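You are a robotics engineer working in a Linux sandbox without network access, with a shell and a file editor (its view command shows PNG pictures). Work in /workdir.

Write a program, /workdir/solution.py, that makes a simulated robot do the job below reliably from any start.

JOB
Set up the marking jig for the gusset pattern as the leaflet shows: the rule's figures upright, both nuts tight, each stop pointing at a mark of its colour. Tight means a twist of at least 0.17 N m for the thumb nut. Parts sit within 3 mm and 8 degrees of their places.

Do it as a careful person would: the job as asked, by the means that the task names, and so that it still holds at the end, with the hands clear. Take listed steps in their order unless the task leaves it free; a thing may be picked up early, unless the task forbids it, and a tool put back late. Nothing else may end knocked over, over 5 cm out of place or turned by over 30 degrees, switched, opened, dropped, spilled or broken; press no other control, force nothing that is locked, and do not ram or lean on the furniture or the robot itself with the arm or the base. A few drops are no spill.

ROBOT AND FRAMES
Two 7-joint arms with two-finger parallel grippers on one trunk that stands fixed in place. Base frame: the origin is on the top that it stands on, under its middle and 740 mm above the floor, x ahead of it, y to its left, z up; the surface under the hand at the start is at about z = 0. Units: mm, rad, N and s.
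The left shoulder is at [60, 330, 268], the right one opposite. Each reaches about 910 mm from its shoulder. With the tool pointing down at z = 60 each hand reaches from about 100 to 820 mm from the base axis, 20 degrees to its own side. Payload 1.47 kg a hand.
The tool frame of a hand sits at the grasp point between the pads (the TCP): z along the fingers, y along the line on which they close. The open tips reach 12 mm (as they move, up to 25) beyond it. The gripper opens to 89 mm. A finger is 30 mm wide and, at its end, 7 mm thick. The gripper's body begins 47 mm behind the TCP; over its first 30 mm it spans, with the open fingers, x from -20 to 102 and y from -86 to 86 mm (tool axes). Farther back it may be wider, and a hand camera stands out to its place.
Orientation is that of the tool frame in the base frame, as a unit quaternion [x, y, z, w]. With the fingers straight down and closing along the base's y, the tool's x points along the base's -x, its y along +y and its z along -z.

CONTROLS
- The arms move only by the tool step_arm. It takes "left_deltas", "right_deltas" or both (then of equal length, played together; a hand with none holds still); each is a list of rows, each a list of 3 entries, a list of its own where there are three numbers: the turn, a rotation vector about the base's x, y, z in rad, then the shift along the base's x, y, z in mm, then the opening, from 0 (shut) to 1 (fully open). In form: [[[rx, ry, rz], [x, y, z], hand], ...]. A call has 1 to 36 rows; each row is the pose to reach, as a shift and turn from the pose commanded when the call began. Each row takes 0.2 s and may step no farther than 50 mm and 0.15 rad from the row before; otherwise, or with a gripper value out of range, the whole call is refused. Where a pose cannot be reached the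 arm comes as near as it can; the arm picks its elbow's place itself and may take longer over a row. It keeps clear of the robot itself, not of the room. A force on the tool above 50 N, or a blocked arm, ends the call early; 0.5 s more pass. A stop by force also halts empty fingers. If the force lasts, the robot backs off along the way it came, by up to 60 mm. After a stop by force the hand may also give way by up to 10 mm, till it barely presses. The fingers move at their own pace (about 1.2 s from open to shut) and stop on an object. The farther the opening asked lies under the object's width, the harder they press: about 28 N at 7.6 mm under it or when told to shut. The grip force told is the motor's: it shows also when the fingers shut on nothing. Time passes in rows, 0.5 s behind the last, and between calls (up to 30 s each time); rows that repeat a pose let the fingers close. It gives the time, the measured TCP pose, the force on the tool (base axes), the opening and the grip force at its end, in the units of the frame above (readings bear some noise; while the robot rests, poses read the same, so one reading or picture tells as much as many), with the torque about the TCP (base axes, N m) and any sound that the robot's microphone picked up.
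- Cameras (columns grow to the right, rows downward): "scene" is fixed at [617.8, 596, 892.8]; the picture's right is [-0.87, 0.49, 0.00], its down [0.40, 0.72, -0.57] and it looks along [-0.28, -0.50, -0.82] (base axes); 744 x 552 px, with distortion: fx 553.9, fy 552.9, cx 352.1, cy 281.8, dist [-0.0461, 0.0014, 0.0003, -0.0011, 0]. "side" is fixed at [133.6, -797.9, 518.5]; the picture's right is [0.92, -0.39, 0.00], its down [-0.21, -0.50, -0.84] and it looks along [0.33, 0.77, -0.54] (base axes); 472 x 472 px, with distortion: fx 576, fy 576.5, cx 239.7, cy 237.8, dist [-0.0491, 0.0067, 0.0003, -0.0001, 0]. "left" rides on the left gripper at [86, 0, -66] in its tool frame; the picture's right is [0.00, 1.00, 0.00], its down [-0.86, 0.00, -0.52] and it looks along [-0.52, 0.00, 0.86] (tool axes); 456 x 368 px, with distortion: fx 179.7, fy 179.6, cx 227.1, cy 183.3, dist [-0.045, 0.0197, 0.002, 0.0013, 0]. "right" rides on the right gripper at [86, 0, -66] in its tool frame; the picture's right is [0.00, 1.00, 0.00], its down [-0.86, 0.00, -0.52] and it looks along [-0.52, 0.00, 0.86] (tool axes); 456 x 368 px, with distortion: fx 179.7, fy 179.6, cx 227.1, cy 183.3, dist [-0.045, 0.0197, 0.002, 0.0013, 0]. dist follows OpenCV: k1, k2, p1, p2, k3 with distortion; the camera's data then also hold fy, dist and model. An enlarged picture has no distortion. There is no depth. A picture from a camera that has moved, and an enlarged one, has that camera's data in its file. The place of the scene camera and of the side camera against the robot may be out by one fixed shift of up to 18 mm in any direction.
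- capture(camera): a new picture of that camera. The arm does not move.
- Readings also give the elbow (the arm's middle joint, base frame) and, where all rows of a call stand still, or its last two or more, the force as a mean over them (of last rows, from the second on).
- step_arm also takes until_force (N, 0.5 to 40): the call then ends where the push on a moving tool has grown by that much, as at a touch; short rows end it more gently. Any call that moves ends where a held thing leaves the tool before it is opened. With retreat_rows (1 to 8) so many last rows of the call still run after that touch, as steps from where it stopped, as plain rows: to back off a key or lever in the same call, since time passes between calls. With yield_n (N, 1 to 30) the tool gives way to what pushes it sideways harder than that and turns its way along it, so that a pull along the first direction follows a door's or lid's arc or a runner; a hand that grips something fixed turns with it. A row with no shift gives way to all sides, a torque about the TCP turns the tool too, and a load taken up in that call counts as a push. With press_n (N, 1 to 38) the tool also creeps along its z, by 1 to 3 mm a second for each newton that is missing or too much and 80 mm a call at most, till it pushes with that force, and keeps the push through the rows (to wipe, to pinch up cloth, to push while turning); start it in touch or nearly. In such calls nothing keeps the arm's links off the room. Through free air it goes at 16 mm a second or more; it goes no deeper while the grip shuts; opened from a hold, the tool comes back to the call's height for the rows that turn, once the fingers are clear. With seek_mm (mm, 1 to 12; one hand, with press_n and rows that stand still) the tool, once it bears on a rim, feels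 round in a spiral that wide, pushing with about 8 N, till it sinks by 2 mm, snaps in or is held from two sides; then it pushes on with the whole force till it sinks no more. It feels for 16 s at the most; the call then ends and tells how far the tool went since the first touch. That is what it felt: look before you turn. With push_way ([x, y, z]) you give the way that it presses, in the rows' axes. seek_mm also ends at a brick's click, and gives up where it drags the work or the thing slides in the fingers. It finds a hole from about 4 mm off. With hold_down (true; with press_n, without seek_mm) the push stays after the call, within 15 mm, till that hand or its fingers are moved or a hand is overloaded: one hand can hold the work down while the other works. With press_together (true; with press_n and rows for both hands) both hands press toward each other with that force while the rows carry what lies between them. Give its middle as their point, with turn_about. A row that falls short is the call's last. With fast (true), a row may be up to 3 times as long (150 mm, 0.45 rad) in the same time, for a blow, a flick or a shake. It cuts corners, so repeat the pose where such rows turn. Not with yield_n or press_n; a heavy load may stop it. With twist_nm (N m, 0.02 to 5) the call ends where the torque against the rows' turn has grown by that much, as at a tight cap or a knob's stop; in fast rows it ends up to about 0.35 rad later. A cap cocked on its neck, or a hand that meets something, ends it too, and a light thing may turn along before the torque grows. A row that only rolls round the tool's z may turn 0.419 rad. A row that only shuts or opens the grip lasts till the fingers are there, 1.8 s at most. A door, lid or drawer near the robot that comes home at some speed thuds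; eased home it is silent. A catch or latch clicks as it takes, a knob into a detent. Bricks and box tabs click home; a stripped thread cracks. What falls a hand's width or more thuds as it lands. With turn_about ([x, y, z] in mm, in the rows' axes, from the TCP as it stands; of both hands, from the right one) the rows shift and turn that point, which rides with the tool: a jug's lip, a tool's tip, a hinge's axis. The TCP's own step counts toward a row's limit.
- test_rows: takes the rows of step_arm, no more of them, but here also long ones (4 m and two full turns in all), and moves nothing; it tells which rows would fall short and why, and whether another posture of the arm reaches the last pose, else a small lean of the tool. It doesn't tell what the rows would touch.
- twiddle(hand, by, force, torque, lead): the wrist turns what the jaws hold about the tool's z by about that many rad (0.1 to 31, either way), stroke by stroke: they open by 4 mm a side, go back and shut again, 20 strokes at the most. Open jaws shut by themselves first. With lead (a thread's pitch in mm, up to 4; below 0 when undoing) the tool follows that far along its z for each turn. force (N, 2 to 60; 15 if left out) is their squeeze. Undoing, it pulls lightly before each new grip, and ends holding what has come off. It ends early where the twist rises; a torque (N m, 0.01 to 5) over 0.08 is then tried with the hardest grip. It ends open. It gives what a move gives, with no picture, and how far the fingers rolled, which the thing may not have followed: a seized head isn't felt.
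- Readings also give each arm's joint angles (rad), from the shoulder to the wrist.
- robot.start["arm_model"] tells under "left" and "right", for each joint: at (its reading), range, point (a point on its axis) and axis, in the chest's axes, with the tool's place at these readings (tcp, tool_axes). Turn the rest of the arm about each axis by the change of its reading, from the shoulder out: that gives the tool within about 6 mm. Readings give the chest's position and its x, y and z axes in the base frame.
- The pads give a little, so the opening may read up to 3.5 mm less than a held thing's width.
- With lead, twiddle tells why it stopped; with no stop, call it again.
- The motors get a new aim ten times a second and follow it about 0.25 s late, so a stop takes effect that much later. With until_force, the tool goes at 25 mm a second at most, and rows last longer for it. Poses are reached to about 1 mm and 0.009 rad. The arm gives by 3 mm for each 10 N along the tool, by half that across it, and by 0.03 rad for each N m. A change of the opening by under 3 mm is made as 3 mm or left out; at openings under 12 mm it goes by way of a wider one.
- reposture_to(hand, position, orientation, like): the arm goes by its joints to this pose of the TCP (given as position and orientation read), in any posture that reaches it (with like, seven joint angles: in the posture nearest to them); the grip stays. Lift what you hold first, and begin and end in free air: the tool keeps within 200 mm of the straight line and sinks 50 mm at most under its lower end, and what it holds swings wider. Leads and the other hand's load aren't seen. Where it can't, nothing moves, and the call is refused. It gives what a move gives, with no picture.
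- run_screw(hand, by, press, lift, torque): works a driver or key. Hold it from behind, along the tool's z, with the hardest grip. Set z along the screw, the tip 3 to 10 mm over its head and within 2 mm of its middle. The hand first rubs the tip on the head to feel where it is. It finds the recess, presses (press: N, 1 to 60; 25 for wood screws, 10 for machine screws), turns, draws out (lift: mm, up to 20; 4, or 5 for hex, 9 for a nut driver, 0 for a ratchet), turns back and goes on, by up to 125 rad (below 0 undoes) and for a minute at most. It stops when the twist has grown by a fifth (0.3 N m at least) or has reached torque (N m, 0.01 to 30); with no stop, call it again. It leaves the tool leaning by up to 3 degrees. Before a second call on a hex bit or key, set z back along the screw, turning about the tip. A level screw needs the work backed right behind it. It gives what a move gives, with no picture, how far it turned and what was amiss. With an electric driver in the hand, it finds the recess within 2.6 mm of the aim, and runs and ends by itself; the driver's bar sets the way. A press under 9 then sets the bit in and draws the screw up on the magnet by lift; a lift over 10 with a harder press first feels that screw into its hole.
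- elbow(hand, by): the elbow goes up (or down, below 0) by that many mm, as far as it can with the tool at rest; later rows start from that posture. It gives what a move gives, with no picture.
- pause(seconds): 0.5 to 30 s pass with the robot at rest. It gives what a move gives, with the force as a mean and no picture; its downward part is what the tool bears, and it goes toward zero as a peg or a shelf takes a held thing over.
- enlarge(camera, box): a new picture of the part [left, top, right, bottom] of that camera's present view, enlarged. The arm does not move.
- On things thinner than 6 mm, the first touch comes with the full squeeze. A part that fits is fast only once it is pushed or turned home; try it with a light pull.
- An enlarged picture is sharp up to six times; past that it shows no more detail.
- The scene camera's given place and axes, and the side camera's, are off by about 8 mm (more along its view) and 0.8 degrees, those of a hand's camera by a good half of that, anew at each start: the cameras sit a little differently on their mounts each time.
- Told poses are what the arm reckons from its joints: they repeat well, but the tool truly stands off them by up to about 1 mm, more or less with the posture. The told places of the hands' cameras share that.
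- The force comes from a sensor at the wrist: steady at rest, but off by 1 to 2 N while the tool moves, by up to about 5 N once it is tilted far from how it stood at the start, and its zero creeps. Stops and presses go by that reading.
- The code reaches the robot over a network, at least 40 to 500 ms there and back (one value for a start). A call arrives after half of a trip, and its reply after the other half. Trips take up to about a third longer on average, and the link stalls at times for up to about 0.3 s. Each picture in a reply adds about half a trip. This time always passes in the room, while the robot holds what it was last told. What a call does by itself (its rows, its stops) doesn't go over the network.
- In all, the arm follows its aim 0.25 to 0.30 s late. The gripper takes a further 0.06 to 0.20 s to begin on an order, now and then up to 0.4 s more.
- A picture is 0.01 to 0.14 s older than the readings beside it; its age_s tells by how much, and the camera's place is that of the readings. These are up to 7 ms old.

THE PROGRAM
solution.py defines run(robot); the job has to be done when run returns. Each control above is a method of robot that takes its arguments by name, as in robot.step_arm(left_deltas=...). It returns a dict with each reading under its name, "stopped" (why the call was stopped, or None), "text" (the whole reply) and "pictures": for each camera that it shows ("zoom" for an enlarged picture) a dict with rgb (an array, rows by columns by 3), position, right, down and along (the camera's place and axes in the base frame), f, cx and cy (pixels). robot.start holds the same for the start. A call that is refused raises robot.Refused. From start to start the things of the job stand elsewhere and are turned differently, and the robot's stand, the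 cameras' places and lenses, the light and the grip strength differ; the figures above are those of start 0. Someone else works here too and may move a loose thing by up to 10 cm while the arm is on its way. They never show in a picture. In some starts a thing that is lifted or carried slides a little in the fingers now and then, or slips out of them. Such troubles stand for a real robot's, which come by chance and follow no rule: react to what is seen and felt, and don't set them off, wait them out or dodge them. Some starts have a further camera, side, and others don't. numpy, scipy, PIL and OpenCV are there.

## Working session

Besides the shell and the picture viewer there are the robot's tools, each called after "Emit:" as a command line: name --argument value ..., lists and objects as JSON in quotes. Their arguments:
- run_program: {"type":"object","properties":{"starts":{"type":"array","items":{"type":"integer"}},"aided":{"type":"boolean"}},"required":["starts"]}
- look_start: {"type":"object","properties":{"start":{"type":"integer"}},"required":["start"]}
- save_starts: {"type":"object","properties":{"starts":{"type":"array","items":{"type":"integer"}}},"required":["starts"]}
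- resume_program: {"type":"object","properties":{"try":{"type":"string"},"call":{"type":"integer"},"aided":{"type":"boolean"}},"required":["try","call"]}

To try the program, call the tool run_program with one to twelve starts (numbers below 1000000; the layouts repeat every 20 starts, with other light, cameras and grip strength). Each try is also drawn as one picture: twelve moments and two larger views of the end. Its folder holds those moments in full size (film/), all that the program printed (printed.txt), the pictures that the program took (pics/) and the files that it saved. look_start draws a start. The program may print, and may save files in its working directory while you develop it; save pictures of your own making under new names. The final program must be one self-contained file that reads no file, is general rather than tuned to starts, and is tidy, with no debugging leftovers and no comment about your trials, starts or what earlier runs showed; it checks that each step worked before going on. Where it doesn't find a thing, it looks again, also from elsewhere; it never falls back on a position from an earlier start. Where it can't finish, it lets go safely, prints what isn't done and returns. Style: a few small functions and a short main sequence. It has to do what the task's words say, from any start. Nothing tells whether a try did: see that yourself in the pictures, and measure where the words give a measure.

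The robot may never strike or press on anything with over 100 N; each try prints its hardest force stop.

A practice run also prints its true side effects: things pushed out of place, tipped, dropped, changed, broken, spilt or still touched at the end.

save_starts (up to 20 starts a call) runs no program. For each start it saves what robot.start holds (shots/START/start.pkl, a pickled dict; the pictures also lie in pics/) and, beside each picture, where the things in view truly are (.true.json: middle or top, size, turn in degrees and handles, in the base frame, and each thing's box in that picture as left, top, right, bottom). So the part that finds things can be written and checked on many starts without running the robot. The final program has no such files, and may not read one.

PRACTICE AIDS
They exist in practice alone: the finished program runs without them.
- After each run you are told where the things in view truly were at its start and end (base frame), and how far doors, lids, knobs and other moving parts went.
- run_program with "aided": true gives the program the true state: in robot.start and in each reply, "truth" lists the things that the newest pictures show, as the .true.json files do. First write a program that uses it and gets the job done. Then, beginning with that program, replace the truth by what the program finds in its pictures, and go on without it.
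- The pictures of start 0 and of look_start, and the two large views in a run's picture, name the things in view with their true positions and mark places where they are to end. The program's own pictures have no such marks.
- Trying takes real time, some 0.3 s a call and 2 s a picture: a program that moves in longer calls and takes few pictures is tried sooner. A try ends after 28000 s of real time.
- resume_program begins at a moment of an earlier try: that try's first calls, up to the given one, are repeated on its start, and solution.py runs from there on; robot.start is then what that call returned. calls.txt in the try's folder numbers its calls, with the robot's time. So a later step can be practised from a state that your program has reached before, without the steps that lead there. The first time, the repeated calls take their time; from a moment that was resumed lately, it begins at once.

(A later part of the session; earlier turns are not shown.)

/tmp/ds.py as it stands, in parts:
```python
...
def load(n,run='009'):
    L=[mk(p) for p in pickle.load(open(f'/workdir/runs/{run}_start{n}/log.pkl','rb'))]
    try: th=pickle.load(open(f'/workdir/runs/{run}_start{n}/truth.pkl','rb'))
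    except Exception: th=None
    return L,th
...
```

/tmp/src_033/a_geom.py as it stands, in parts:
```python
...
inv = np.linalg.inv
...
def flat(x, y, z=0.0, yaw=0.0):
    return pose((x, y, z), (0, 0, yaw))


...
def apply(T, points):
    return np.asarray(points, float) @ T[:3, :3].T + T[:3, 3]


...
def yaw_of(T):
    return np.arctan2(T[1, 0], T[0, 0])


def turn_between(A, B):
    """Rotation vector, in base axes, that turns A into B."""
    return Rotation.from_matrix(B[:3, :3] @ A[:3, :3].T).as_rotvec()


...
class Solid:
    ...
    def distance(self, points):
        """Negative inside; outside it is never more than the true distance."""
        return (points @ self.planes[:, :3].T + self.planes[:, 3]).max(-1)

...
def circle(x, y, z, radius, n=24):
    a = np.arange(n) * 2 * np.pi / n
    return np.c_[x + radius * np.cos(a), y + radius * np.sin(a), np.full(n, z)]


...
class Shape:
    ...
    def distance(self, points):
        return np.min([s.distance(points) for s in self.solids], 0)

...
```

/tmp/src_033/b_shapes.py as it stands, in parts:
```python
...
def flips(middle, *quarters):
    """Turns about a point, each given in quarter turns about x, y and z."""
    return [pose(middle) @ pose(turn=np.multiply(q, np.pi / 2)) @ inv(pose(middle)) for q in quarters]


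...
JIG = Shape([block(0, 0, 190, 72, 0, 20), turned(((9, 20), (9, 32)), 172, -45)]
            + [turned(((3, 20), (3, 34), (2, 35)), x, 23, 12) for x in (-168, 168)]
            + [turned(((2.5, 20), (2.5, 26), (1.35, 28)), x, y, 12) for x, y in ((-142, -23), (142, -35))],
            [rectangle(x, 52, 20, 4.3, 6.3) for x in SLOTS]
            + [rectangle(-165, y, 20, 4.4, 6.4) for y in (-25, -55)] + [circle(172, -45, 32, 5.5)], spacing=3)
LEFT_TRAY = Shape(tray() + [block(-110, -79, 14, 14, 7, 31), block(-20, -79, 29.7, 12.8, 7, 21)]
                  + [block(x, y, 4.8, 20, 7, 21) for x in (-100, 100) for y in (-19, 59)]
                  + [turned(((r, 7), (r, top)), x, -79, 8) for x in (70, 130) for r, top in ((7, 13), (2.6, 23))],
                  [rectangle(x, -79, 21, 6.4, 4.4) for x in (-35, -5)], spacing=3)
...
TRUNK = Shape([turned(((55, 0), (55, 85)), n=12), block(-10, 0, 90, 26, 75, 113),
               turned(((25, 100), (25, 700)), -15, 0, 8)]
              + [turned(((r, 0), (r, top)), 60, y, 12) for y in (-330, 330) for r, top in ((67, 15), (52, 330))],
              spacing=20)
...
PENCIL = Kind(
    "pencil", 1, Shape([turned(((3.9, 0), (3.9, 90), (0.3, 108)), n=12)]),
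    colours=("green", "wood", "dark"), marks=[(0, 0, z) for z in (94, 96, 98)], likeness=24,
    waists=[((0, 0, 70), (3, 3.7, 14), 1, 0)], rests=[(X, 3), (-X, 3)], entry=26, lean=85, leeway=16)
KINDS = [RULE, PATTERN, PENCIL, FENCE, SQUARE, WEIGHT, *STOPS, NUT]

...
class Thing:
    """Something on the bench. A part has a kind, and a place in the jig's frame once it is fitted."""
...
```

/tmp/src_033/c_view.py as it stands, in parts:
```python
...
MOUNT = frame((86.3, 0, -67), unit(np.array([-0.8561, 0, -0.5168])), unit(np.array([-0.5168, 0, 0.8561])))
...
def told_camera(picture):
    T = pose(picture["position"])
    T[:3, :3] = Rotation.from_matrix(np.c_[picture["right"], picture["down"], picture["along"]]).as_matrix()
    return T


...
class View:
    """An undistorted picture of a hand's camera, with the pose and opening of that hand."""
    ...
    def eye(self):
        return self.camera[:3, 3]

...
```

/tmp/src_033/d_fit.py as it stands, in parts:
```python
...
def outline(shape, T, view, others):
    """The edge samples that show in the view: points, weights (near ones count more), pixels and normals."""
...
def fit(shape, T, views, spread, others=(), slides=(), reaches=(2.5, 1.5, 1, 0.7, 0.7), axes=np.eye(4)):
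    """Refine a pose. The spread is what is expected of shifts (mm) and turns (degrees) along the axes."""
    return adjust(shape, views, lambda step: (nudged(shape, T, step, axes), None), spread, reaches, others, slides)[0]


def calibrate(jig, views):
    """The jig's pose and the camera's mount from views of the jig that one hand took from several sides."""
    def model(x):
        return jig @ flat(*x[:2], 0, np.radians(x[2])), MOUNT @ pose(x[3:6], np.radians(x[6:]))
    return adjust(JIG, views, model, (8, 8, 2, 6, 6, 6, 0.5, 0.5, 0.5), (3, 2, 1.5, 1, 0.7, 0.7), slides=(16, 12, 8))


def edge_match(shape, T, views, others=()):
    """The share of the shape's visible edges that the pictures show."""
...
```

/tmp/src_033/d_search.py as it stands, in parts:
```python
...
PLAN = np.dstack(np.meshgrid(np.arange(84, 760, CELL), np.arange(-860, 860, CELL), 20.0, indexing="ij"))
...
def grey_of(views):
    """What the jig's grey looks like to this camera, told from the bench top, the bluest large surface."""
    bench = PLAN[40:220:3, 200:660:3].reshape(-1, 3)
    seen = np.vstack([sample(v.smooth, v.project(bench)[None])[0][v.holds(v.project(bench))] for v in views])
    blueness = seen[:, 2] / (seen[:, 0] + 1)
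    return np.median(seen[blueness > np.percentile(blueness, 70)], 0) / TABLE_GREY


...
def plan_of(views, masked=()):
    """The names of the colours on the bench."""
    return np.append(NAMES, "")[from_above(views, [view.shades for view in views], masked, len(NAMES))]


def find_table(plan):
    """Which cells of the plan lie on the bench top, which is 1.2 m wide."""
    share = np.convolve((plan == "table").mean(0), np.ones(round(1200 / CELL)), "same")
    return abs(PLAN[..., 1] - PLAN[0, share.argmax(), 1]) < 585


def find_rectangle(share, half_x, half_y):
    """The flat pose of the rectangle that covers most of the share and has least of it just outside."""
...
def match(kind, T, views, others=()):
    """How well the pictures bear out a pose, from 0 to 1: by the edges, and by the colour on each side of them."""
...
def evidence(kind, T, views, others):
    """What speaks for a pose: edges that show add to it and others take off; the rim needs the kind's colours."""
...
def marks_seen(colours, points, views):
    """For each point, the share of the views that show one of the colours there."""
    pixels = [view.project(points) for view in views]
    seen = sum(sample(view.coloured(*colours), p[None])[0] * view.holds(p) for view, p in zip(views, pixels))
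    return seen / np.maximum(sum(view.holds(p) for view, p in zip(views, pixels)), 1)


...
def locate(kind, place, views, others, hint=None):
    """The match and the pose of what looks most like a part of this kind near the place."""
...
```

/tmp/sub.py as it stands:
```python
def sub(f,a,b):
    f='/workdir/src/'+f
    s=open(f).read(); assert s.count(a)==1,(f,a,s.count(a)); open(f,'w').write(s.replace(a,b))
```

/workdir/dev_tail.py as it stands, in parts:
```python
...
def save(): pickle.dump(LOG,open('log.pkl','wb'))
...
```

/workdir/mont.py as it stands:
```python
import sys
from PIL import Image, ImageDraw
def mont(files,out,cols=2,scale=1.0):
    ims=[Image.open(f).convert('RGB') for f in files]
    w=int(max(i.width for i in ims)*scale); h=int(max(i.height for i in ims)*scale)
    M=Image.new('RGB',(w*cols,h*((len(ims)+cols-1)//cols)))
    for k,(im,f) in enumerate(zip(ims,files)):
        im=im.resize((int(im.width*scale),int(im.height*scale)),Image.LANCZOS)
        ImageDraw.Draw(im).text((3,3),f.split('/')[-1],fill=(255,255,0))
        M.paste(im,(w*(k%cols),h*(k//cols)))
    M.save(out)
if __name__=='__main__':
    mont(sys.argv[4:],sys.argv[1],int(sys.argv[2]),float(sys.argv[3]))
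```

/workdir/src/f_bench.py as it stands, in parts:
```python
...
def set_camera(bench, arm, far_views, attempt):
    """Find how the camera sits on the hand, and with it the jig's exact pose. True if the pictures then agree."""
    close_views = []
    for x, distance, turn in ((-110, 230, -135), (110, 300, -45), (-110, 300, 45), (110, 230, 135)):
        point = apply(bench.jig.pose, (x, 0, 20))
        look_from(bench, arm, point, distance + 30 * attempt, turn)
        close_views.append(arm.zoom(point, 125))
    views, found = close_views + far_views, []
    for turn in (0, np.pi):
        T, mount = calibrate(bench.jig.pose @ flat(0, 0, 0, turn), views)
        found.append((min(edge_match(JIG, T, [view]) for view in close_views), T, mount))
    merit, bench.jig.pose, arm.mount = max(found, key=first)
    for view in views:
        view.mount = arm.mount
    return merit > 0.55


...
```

View /tmp/m.png

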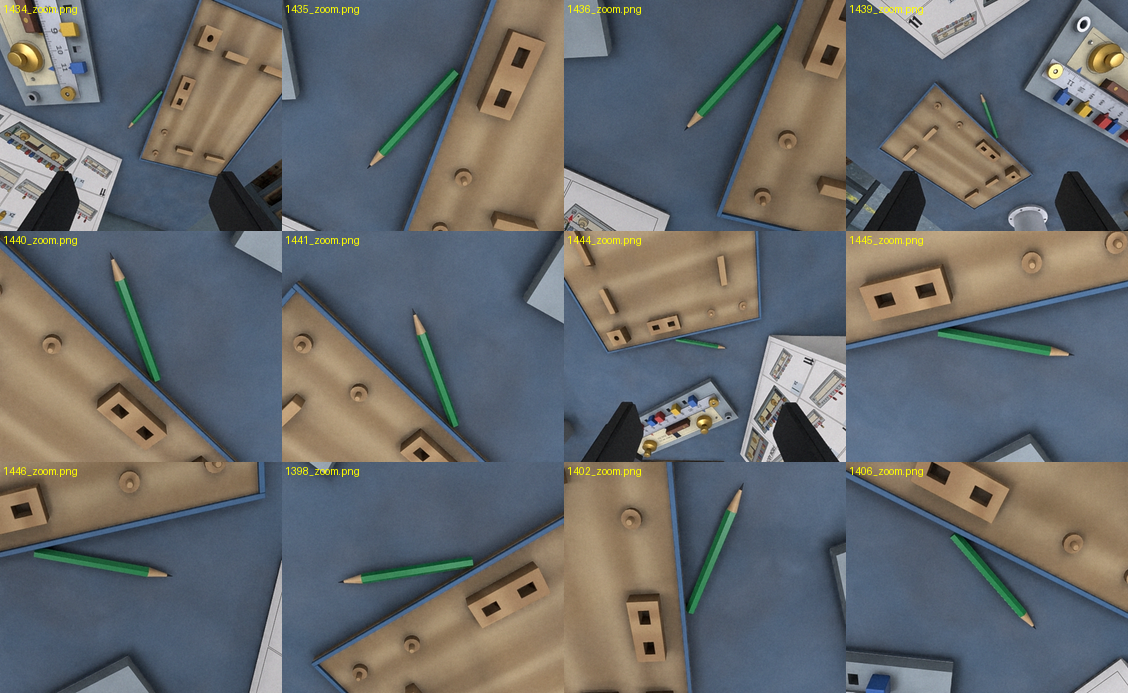

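```bash
cd /workdir; cat runs/033_start129/pics/1435_zoom.json; echo; ls runs/033_start125/pics | sort -n | grep png | head -80 | tr '\n' ' '; echo; head -130 runs/033_start125/calls.txt | awk '{printf "%s:%s ", $1,substr($4,1,4)}'; echo; cat /tmp/pl.py; cat /tmp/head.py
```

```text
{"position": [326.5, 198.4, 310.4], "right": [-0.4961, 0.8682, 0.0028], "down": [0.7438, 0.4234, 0.5173], "along": [0.4479, 0.2587, -0.8558], "f": 645.1, "cx": 189.8, "cy": 297.6, "age_s": 0.087}
000_left.png 000_right.png 000_scene.png 000_side.png 009_zoom.png 010_zoom.png 011_zoom.png 012_zoom.png 024_zoom.png 025_zoom.png 026_zoom.png 027_zoom.png 031_zoom.png 035_zoom.png 038_zoom.png 042_zoom.png 046_zoom.png 047_zoom.png 048_zoom.png 049_zoom.png 061_zoom.png 062_zoom.png 063_zoom.png 064_zoom.png 068_zoom.png 072_zoom.png 075_zoom.png 079_zoom.png 090_zoom.png 093_zoom.png 097_zoom.png 100_zoom.png 104_zoom.png 105_zoom.png 106_zoom.png 107_zoom.png 118_zoom.png 119_zoom.png 120_zoom.png 121_zoom.png 124_zoom.png 128_zoom.png 131_zoom.png 135_zoom.png 138_zoom.png 139_zoom.png 140_zoom.png 141_zoom.png 151_zoom.png 152_zoom.png 154_zoom.png 155_zoom.png 158_zoom.png 161_zoom.png 165_zoom.png 168_zoom.png 179_zoom.png 182_zoom.png 185_zoom.png 189_zoom.png 192_zoom.png 193_zoom.png 194_zoom.png 195_zoom.png 196_zoom.png 197_zoom.png 198_zoom.png 202_zoom.png 203_zoom.png 204_zoom.png 205_zoom.png 206_zoom.png 207_zoom.png 208_zoom.png 211_zoom.png 212_zoom.png 213_zoom.png 214_zoom.png 215_zoom.png 216_zoom.png 
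1:test 2:step 3:repo 4:paus 5:test 6:step 7:enla 8:enla 9:enla 10:enla 11:test 12:step 13:repo 14:paus 15:elbo 16:paus 17:test 18:step 19:enla 20:enla 21:enla 22:enla 23:test 24:step 25:enla 26:test 27:step 28:enla 29:test 30:step 31:enla 32:test 33:step 34:enla 35:test 36:step 37:enla 38:enla 39:enla 40:enla 41:test 42:step 43:repo 44:paus 45:elbo 46:paus 47:test 48:step 49:enla 50:enla 51:enla 52:enla 53:test 54:step 55:enla 56:test 57:step 58:enla 59:test 60:step 61:enla 62:test 63:step 64:enla 65:test 66:step 67:repo 68:paus 69:elbo 70:paus 71:test 72:step 73:enla 74:test 75:step 76:enla 77:test 78:step 79:enla 80:test 81:step 82:enla 83:test 84:step 85:enla 86:enla 87:enla 88:enla 89:test 90:step 91:repo 92:paus 93:elbo 94:paus 95:test 96:step 97:enla 98:enla 99:enla 100:enla 101:test 102:step 103:enla 104:test 105:step 106:enla 107:test 108:step 109:enla 110:test 111:step 112:enla 113:test 114:step 115:enla 116:enla 117:enla 118:enla 119:test 120:step 121:repo 122:paus 123:elbo 124:paus 125:test 126:step 127:enla 128:enla 129:enla 130:enla 
# offline planner on a logged state:  exec, then b=state(run,n,call)
import sys,time,pickle,glob,os
exec("".join(open(f).read() for f in sorted(glob.glob('/workdir/src/[a-y]*.py'))))
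KK={k.name:k for k in KINDS}
def mockplay(arm,poses,**o):
    arm.parked=False
    q=arm.chain.solve(poses[-1])
    if q is None: print('   !!',arm.side,poses[-1][:3,3].round()); q=arm.reading('joint angles')
    r=dict(arm.reply); r[arm.side+'_joint angles']=q; r[arm.side+'_width']=arm.asked; arm.reply=r; arm.pose=poses[-1]
    arm.rows=getattr(arm,'rows',0)+len(poses)
    return True
def mockre(arm,T,j):
    arm.pose=T
    r=dict(arm.reply); r[arm.side+'_joint angles']=np.array(j); arm.reply=r
Arm.raise_elbow=lambda s:(mockre(s,s.pose,s.chain.solve(s.pose)),setattr(s,"parked",False)); Arm.reposture=mockre; Arm.play=mockplay; Arm.can_play=lambda s,p:all(s.chain.solve(T) is not None for T in p[-3:])
_L={}
def LOG(run,n):
    if (run,n) not in _L: _L[run,n]=pickle.load(open(f'/workdir/runs/{run}_start{n}/log.pkl','rb'))
    return _L[run,n]
def state(run,n,call):
    L=LOG(run,n)
    class R: start=L[0][1]; Refused=Exception
    st=[e for e in L if e[0]=='state' and e[1]<=call][-1]
    b=Bench(R); s=st[2][run>"025":]; b.top=st[3]
    b.jig=Thing(JIG,s[2][1]); b.set_leaflet(s[3][1]); b.trays=[Thing(LEFT_TRAY,s[4][1]),Thing(RIGHT_TRAY,s[5][1])]
    b.parts=[Thing(KK[k].shape,T,KK[k],pl) for k,T,pl in s[6:]]
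    return b
def P(T): return f"{T[:3, 3].round(1)} yaw{np.degrees(yaw_of(T)):.0f} up{np.degrees(np.arccos(T[2, 2].clip(-1, 1))):.0f}"
def L_(leg):
    g=leg.grasp
    return f"{leg.take.part.kind.name} {leg.arm.side} from {P(leg.take.pose)} w{g.width:.1f}/{g.opening:.0f} gc{g.cost:.1f} lean{lean_of(leg.take.pose @ g.pose):.0f}>{lean_of(leg.give.pose @ g.pose):.0f} str {leg.take.strain(leg.arm):.1f} {leg.give.strain(leg.arm):.1f} tight {leg.take.tightness(g):.1f} {leg.give.tightness(g):.1f} "+("SEAT " if leg.give.place is not None else "REST ")+P(leg.give.pose)
# experiment harness: resume with the bench restored from a run's log
import os, pickle
exec("".join(open('/workdir/src/'+f).read() for f in sorted(os.listdir('/workdir/src')) if f.endswith('.py')))
_full_run=run
KK={k.name:k for k in KINDS}
def restore(robot,run_,n,call):
    import json
    LOG=pickle.load(open(f'/workdir/runs/{run_}_start{n}/log.pkl','rb'))
    s0=[e for e in LOG if e[0]=='start']
    s0=s0[0][1] if s0 else pickle.load(open(f'/workdir/shots/{n%20}/start.pkl','rb'))
    spy=_Spy(robot); now=dict(robot.start); spy.start=s0; _S['n']=call
    b=Bench(spy); st=[e for e in LOG if e[0]=='state' and e[1]<=call][-1]; s=st[2]; b.top=st[3]
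    s=s[(run_ if "run_" in dir() else run)>"025":]; b.jig=Thing(JIG,s[2][1]); b.set_leaflet(s[3][1]); b.trays=[Thing(LEFT_TRAY,s[4][1]),Thing(RIGHT_TRAY,s[5][1])]
    b.parts=[Thing(KK[k].shape,T,KK[k],pl) for k,T,pl in s[6:]]
    vs=[m for e in LOG if e[0]=='locate' for m in e[4]]
    for arm in b.arms:
        m=max(vs,key=lambda m:m['tool'][1,3]*arm.outward); arm.mount,arm.grey=m['mount'],m['grey']
        arm.settle(); arm.asked=min(arm.opening,OPEN); arm.parked=abs(arm.pose[1,3])>590 and arm.pose[2,3]>270
    return b
def true(name): return [(t['centre'],t['yaw'],t.get('tilt')) for t in _S['truth'] if name in t['name']]
def run(robot):
    try: experiment(robot)
    except Exception: _say(_tb.format_exc()); raise
    finally: _pk.dump(_LOG, open("log.pkl", "wb"))
```

```bash
cd /workdir/runs/033_start125/pics; python ../../../mont.py /tmp/m.png 4 0.62 $(ls *zoom.png | sort -n | head -24)
```

```text
(no output)
```

View /tmp/m.png

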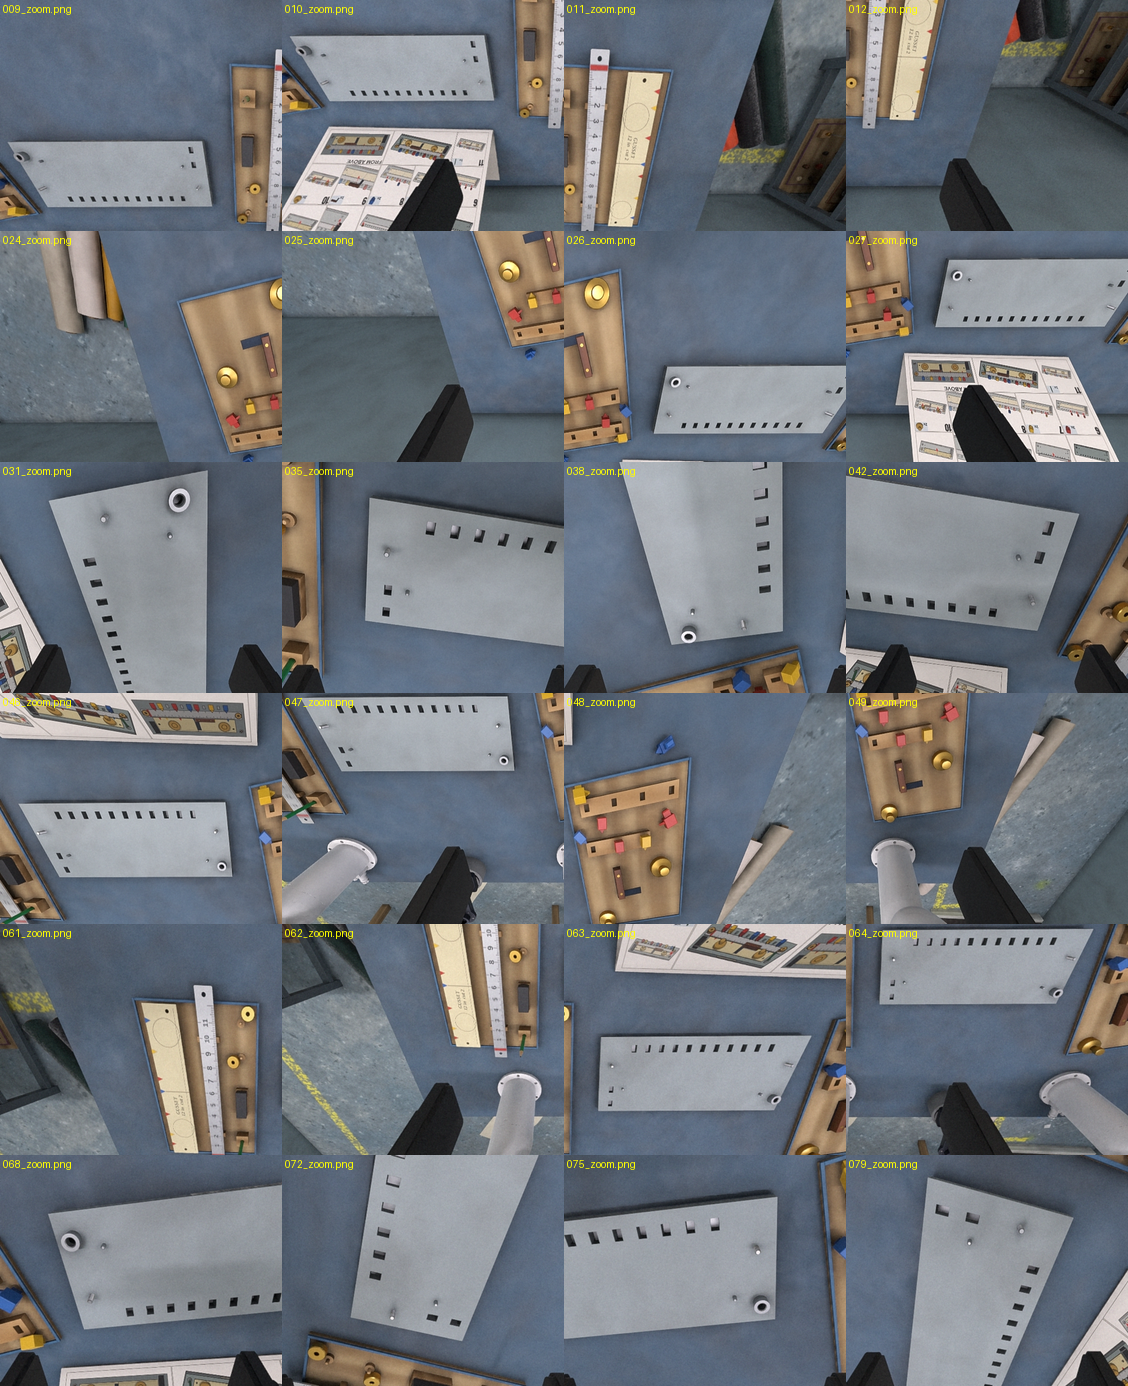

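```bash
cd /workdir; cat > /tmp/off.py <<'EOF'
import sys,time,glob,json
from PIL import Image
exec("".join(open(f).read() for f in sorted(glob.glob('/workdir/src/[a-h]*.py'))))
def view(run,n,k,mount=MOUNT,grey=None,opening=88.8):
    b=f'/workdir/runs/{run}_start{n}/pics/{k:03d}_zoom'
    p=json.load(open(b+'.json')); p['rgb']=np.array(Image.open(b+'.png').convert('RGB'))
    return View(p,told_camera(p)@inv(MOUNT),mount,opening,grey)
def P(T): return f"{T[:3, 3].round(1)} yaw{np.degrees(yaw_of(T)):.1f} up{np.degrees(np.arccos(T[2, 2].clip(-1, 1))):.0f}"
def draw(v,shape,T,others=()):
    im=v.rgb.copy(); pts,w,px,nr=outline(shape,T,v,others)
    for p in px: cv2.circle(im,tuple(int(round(c)) for c in p),1,(255,0,255),-1)
    return im
def sheet(ims,cols=4,scale=0.7,out='/tmp/m.png'):
    h,w=ims[0].shape[:2]; rows=-(-len(ims)//cols); M=np.zeros((rows*h,cols*w,3),'u1')
    for k,im in enumerate(ims): M[k//cols*h:k//cols*h+h,k%cols*w:k%cols*w+w]=cv2.resize(im,(w,h))
    Image.fromarray(cv2.resize(M,None,fx=scale,fy=scale,interpolation=cv2.INTER_AREA)).save(out)
EOF
cat > /tmp/t1.py <<'EOF'
exec(open('/tmp/off.py').read())
def V(ks,grey=None):
    vs=[view('033',125,k) for k in ks]; g=grey_of(vs) if grey is None else grey
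    for v in vs: v.grey=g
    return vs
L=V([9,10,11,12]); R=V([24,25,26,27]); gl,gr=L[0].grey,R[0].grey
views=L+R; plan=plan_of(views); top=find_table(plan)&(TRUNK.distance(PLAN)>8)
J=find_rectangle((plan=="pale")*top,190,72); print(P(J))
ims=[]
for close,far in ((V([31,35,38,42],gr),R),(V([68,72,75,79],gl),V([61,62,63,64],gl)),(V([90,93,97,100],gr),V([46,47,48,49],gr))):
    for turn in (0,np.pi):
        T,m=calibrate(J@flat(0,0,0,turn),close+far)
        D=inv(MOUNT)@m
        print(P(T),D[:3,3].round(1),np.degrees(turn_between(np.eye(4),D)).round(2),[round(edge_match(JIG,T,[v]),2) for v in close])
        if abs(np.degrees(yaw_of(T))+90)<20: ims+=[draw(v,JIG,T) for v in close]
sheet(ims)
EOF
export OMP_NUM_THREADS=1 OPENBLAS_NUM_THREADS=1; python /tmp/t1.py
```

```text
[393.  25.   0.] yaw87.5 up0
[388.9  18.6   0. ] yaw87.2 up0 [-8.7  5.6 -2. ] [ 0.17 -0.01 -0.76] [np.float64(0.13), np.float64(0.12), np.float64(0.16), np.float64(0.11)]
[398.8  19.5   0. ] yaw-90.2 up0 [-2.1 -1.5  4.3] [-0.94 -1.05  0.45] [np.float64(0.88), np.float64(0.81), np.float64(0.85), np.float64(0.51)]
[389.9  19.    0. ] yaw89.3 up0 [ 4.1  4.2 -2. ] [-0.21 -0.09 -0.31] [np.float64(0.2), np.float64(0.07), np.float64(0.19), np.float64(0.13)]
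[398.6  21.    0. ] yaw-89.9 up0 [ 2.  -1.6  1.5] [-0.14 -0.01  0.34] [np.float64(0.8), np.float64(0.92), np.float64(0.84), np.float64(0.75)]
[386.8  18.9   0. ] yaw87.0 up0 [-2.   4.4  4.5] [-0.14 -0.39  0.17] [np.float64(0.1), np.float64(0.14), np.float64(0.18), np.float64(0.17)]
[399.2  19.3   0. ] yaw-89.8 up0 [-4.3  1.4  4.5] [-0.33 -0.43  0.2 ] [np.float64(0.6), np.float64(0.56), np.float64(0.76), np.float64(0.8)]
```

View /tmp/m.png

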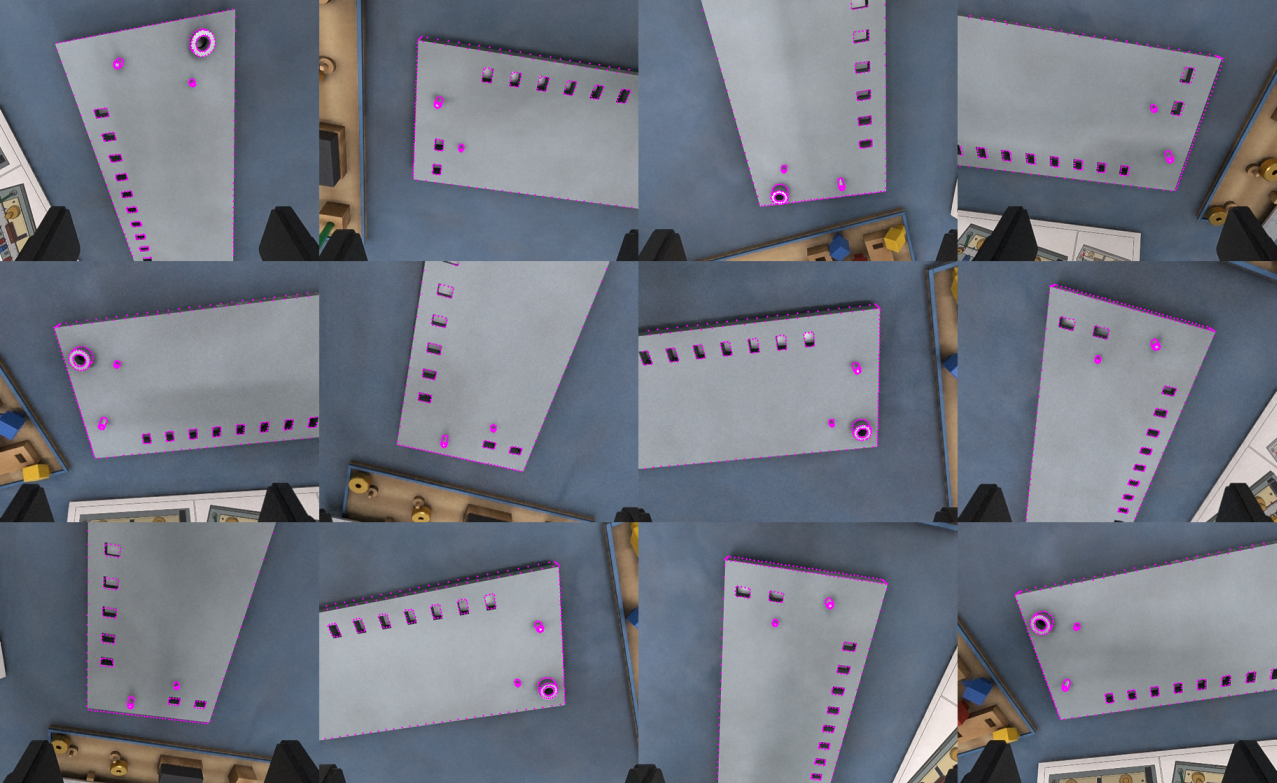

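```bash
cd /workdir; cat > /tmp/t1.py <<'EOF'
exec(open('/tmp/off.py').read())
import pickle
def V(n,ks,grey=None):
    vs=[view('033',n,k) for k in ks]; g=grey_of(vs) if grey is None else grey
    for v in vs: v.grey=g
    return vs
out={}
for n in range(120,132):
    ks=sorted(int(f.split('/')[-1].split('_')[0]) for f in glob.glob(f'/workdir/runs/033_start{n}/pics/*_zoom.png'))
    L=V(n,ks[:4]); R=V(n,ks[4:8]); gl,gr=L[0].grey,R[0].grey
    views=L+R; plan=plan_of(views); top=find_table(plan)&(TRUNK.distance(PLAN)>8)
    J=find_rectangle((plan=="pale")*top,190,72)
    for side,close,far in (('right',V(n,ks[8:12],gr),R),('left',V(n,ks[12:16],gl),L)):
        if n==125 and side=='left': continue
        res=[]
        for turn in (0,np.pi):
            T,m=calibrate(J@flat(0,0,0,turn),close+far)
            res.append(([round(float(edge_match(JIG,T,[v])),2) for v in close],T,m))
        res.sort(key=lambda r:-np.mean(r[0])); J=res[0][1]
        print(n,side,res[0][0],res[1][0],P(J),flush=True); out[n,side]=(J,res[0][2],far[0].grey,top)
pickle.dump(out,open('/tmp/cal033.pkl','wb'))
EOF
export OMP_NUM_THREADS=1 OPENBLAS_NUM_THREADS=1; python /tmp/t1.py
```

```text
120 right [0.81, 0.86, 0.89, 0.86] [0.32, 0.34, 0.37, 0.35] [399.1  20.4   0. ] yaw-89.9 up0
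120 left [0.83, 0.85, 0.89, 0.89] [0.24, 0.19, 0.06, 0.2] [399.9  20.9   0. ] yaw-90.0 up0
121 right [0.82, 0.73, 0.79, 0.77] [0.24, 0.17, 0.24, 0.24] [335.3  23.2   0. ] yaw23.3 up0
121 left [0.88, 0.84, 0.87, 0.75] [0.36, 0.37, 0.36, 0.33] [334.1  22.2   0. ] yaw23.4 up0
122 right [0.82, 0.77, 0.82, 0.85] [0.33, 0.31, 0.3, 0.4] [332.5 148.3   0. ] yaw154.7 up0
122 left [0.83, 0.8, 0.81, 0.88] [0.32, 0.34, 0.38, 0.41] [333.  146.8   0. ] yaw154.9 up0
123 right [0.87, 0.93, 0.89, 0.8] [0.3, 0.22, 0.25, 0.21] [364.2 258.1   0. ] yaw2.5 up0
123 left [0.88, 0.87, 0.9, 0.82] [0.4, 0.36, 0.3, 0.39] [364.4 258.1   0. ] yaw2.5 up0
124 right [0.79, 0.81, 0.88, 0.8] [0.2, 0.22, 0.09, 0.17] [316.5  20.    0. ] yaw-95.8 up0
124 left [0.79, 0.81, 0.8, 0.63] [0.29, 0.36, 0.35, 0.26] [316.  19.   0.] yaw-95.5 up0
125 right [0.88, 0.81, 0.85, 0.51] [0.13, 0.12, 0.16, 0.11] [398.8  19.5   0. ] yaw-90.2 up0
126 right [0.79, 0.87, 0.8, 0.85] [0.32, 0.4, 0.37, 0.34] [327.8  36.2   0. ] yaw-157.1 up0
126 left [0.9, 0.86, 0.87, 0.92] [0.36, 0.36, 0.39, 0.36] [329.   36.3   0. ] yaw-157.1 up0
127 right [0.76, 0.82, 0.83, 0.74] [0.27, 0.38, 0.36, 0.36] [ 328.3 -158.     0. ] yaw168.9 up0
127 left [0.83, 0.79, 0.77, 0.81] [0.34, 0.35, 0.35, 0.35] [ 328.4 -158.5    0. ] yaw168.8 up0
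128 right [0.86, 0.81, 0.87, 0.85] [0.39, 0.32, 0.38, 0.34] [329.   70.1   0. ] yaw-120.2 up0
128 left [0.84, 0.74, 0.81, 0.86] [0.34, 0.33, 0.41, 0.38] [327.2  69.4   0. ] yaw-120.2 up0
129 right [0.94, 0.78, 0.83, 0.79] [0.14, 0.19, 0.15, 0.17] [334.2  16.4   0. ] yaw32.8 up0
129 left [0.9, 0.84, 0.87, 0.77] [0.36, 0.35, 0.3, 0.39] [333.   16.5   0. ] yaw32.8 up0
130 right [0.83, 0.85, 0.89, 0.91] [0.33, 0.34, 0.35, 0.39] [277.1 140.8   0. ] yaw165.8 up0
130 left [0.84, 0.83, 0.88, 0.91] [0.33, 0.37, 0.41, 0.4] [277.3 139.5   0. ] yaw165.9 up0
131 right [0.85, 0.84, 0.8, 0.82] [0.36, 0.39, 0.32, 0.34] [266.8  89.5   0. ] yaw41.2 up0
131 left [0.76, 0.78, 0.83, 0.77] [0.32, 0.31, 0.3, 0.39] [269.3  91.    0. ] yaw41.5 up0
```

```bash
cd /workdir; cat > /tmp/t2.py <<'EOF'
exec(open('/tmp/off.py').read())
import pickle
J,m,g,top=pickle.load(open('/tmp/cal033.pkl','rb'))[129,'left']
tray=Thing(LEFT_TRAY,flat(364.3,388.5,0,np.radians(13)))
ims=[]
for ks in ((1435,1440,1445),(1436,1441,1446),(1398,1402,1406),(1361,1365,1369)):
    vs=[view('033',129,k,m,g) for k in ks]
    if ks[0]==1435: tray.pose=fit(LEFT_TRAY,tray.pose,[view('033',129,k,m,g) for k in (1434,1439,1444)],(6,6,.3,.1,.1,2),slides=(10,6)); print('tray',P(tray.pose))
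    others=[tray,Thing(JIG,J)]
    t=time.time(); merit,T=locate(PENCIL,np.array([434,265,20.]),vs,others)
    print(ks,round(merit,2),P(T),apply(T,PENCIL.shape.centre).round(1),T[:3,2].round(2),[round(float(edge_match(PENCIL.shape,T,[v],others)),2) for v in vs],round(match(PENCIL,T,vs,others),2),marks_seen(PENCIL.colours[1:],apply(T,PENCIL.marks),vs),round(time.time()-t,1))
    ims+=[draw(v,PENCIL.shape,T,others) for v in vs]
sheet(ims,3,0.8)
EOF
export OMP_NUM_THREADS=1 OPENBLAS_NUM_THREADS=1; python /tmp/t2.py
```

```text
tray [365.  389.3   0. ] yaw12.8 up0
(1435, 1440, 1445) 0.84 [467.7 258.8   3.9] yaw-100.7 up90 [414.6 268.9   3.9] [-0.98  0.19 -0.  ] [0.75, 0.8, 0.84] 0.84 [0.65364583 0.66666667 0.66666667] 4.9
(1436, 1441, 1446) 0.83 [467.6 258.9   4.2] yaw79.3 up90 [414.5 269.    4.2] [-0.98  0.19 -0.  ] [0.76, 0.69, 0.89] 0.83 [0.66666667 0.66666667 0.66666667] 4.6
(1398, 1402, 1406) 0.85 [467.1 259.1   4.6] yaw-84.6 up90 [414.  269.2   4.6] [-0.98  0.19  0.  ] [0.74, 0.83, 0.86] 0.85 [0.66666667 0.57291667 0.33333333] 4.7
(1361, 1365, 1369) 0.63 [381.7 275.5   3.6] yaw79.5 up90 [434.8 265.6   3.6] [ 0.98 -0.18  0.  ] [0.82, 0.0, 0.89] 0.9 [0. 0. 0.] 3.5
```

View /tmp/m.png

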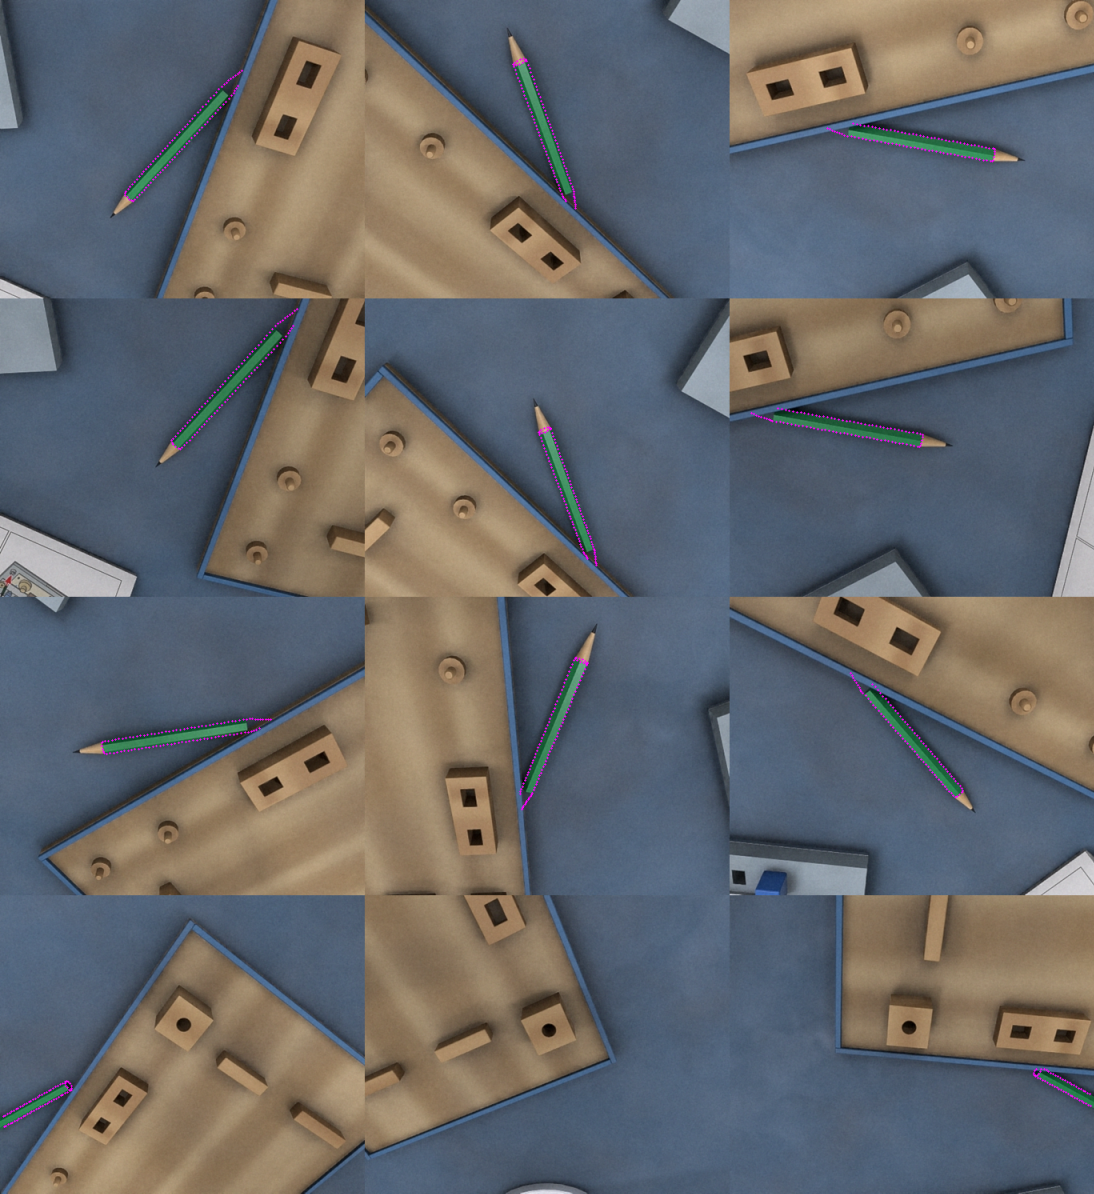

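```bash
cd /workdir; cat > /tmp/e1.py <<'EOF'
import sys; sys.path.insert(0,'/tmp')
from sub import sub
sub('b_shapes.py', '''    colours=("green", "wood", "dark"), marks=[(0, 0, z) for z in (94, 96, 98)], likeness=24,
''', '''    colours=("green", "wood", "dark"), marks=[(0, 0, z) for z in (94, 96, 98)],
    likeness=24, twins=flips((0, 0, 45), 2 * X),
''')
sub('f_bench.py', '''        found.append((min(edge_match(JIG, T, [view]) for view in close_views), T, mount))''',
 '''        found.append((edge_match(JIG, T, close_views), T, mount))''')
EOF
python /tmp/e1.py; cat >> /tmp/t2.py <<'EOF'
for ks in ((1435,1440,1445),(1436,1441,1446),(1398,1402,1406)):
    vs=[view('033',129,k,m,g) for k in ks]
    merit,T=locate(PENCIL,np.array([434,265,20.]),vs,others)
    for sub_ in (vs,vs[:1],vs[1:2],vs[2:]):
        print(len(sub_),round(evidence(PENCIL,T,sub_,others),1),round(evidence(PENCIL,T@PENCIL.twins[0],sub_,others),1))
EOF
export OMP_NUM_THREADS=1 OPENBLAS_NUM_THREADS=1; python /tmp/t2.py; grep -l "pencil.*up[89][0-9]" runs/*/dev.txt
```

```text
tray [365.  389.3   0. ] yaw12.8 up0
(1435, 1440, 1445) 0.85 [381.  275.2   3.8] yaw-100.6 up90 [434.1 265.2   3.8] [ 0.98 -0.18  0.  ] [0.8, 0.85, 0.88] 0.85 [1. 1. 1.] 5.0
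(1436, 1441, 1446) 0.85 [381.  275.3   4.1] yaw79.3 up90 [434.1 265.2   4.1] [ 0.98 -0.19 -0.  ] [0.81, 0.8, 0.92] 0.85 [1. 1. 1.] 4.6
(1398, 1402, 1406) 0.86 [380.7 275.4   4.2] yaw-20.8 up90 [433.8 265.3   4.2] [ 0.98 -0.19 -0.  ] [0.81, 0.89, 0.89] 0.86 [1. 1. 1.] 4.6
(1361, 1365, 1369) 0.63 [381.7 275.5   3.6] yaw79.5 up90 [434.8 265.6   3.6] [ 0.98 -0.18  0.  ] [0.82, 0.0, 0.89] 0.9 [0. 0. 0.] 3.3
3 194.0 160.1
1 63.6 49.6
1 62.7 54.8
1 67.7 55.8
3 194.7 157.8
1 61.2 46.4
1 59.5 50.7
1 74.0 60.7
3 203.0 170.4
1 58.9 53.9
1 70.5 60.4
1 73.7 56.1
runs/026_start55/dev.txt
```

View /tmp/m.png

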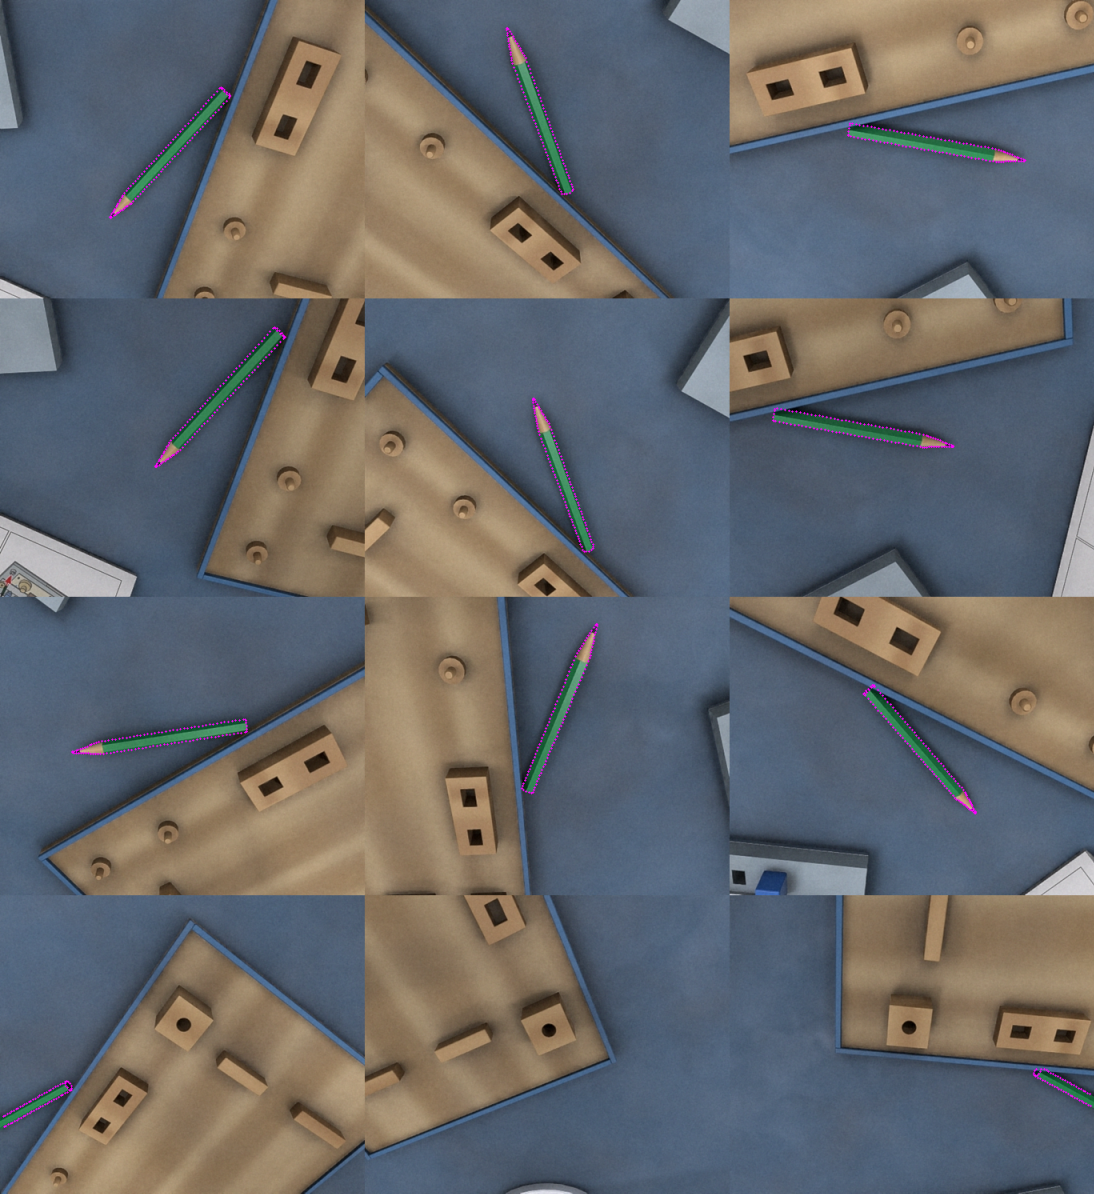

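Emit:
save_starts --starts '[129]'

```text
shots/129: start.pkl, pics/000_scene.true.json, pics/000_right.true.json, pics/000_left.true.json, pics/000_side.true.json
```

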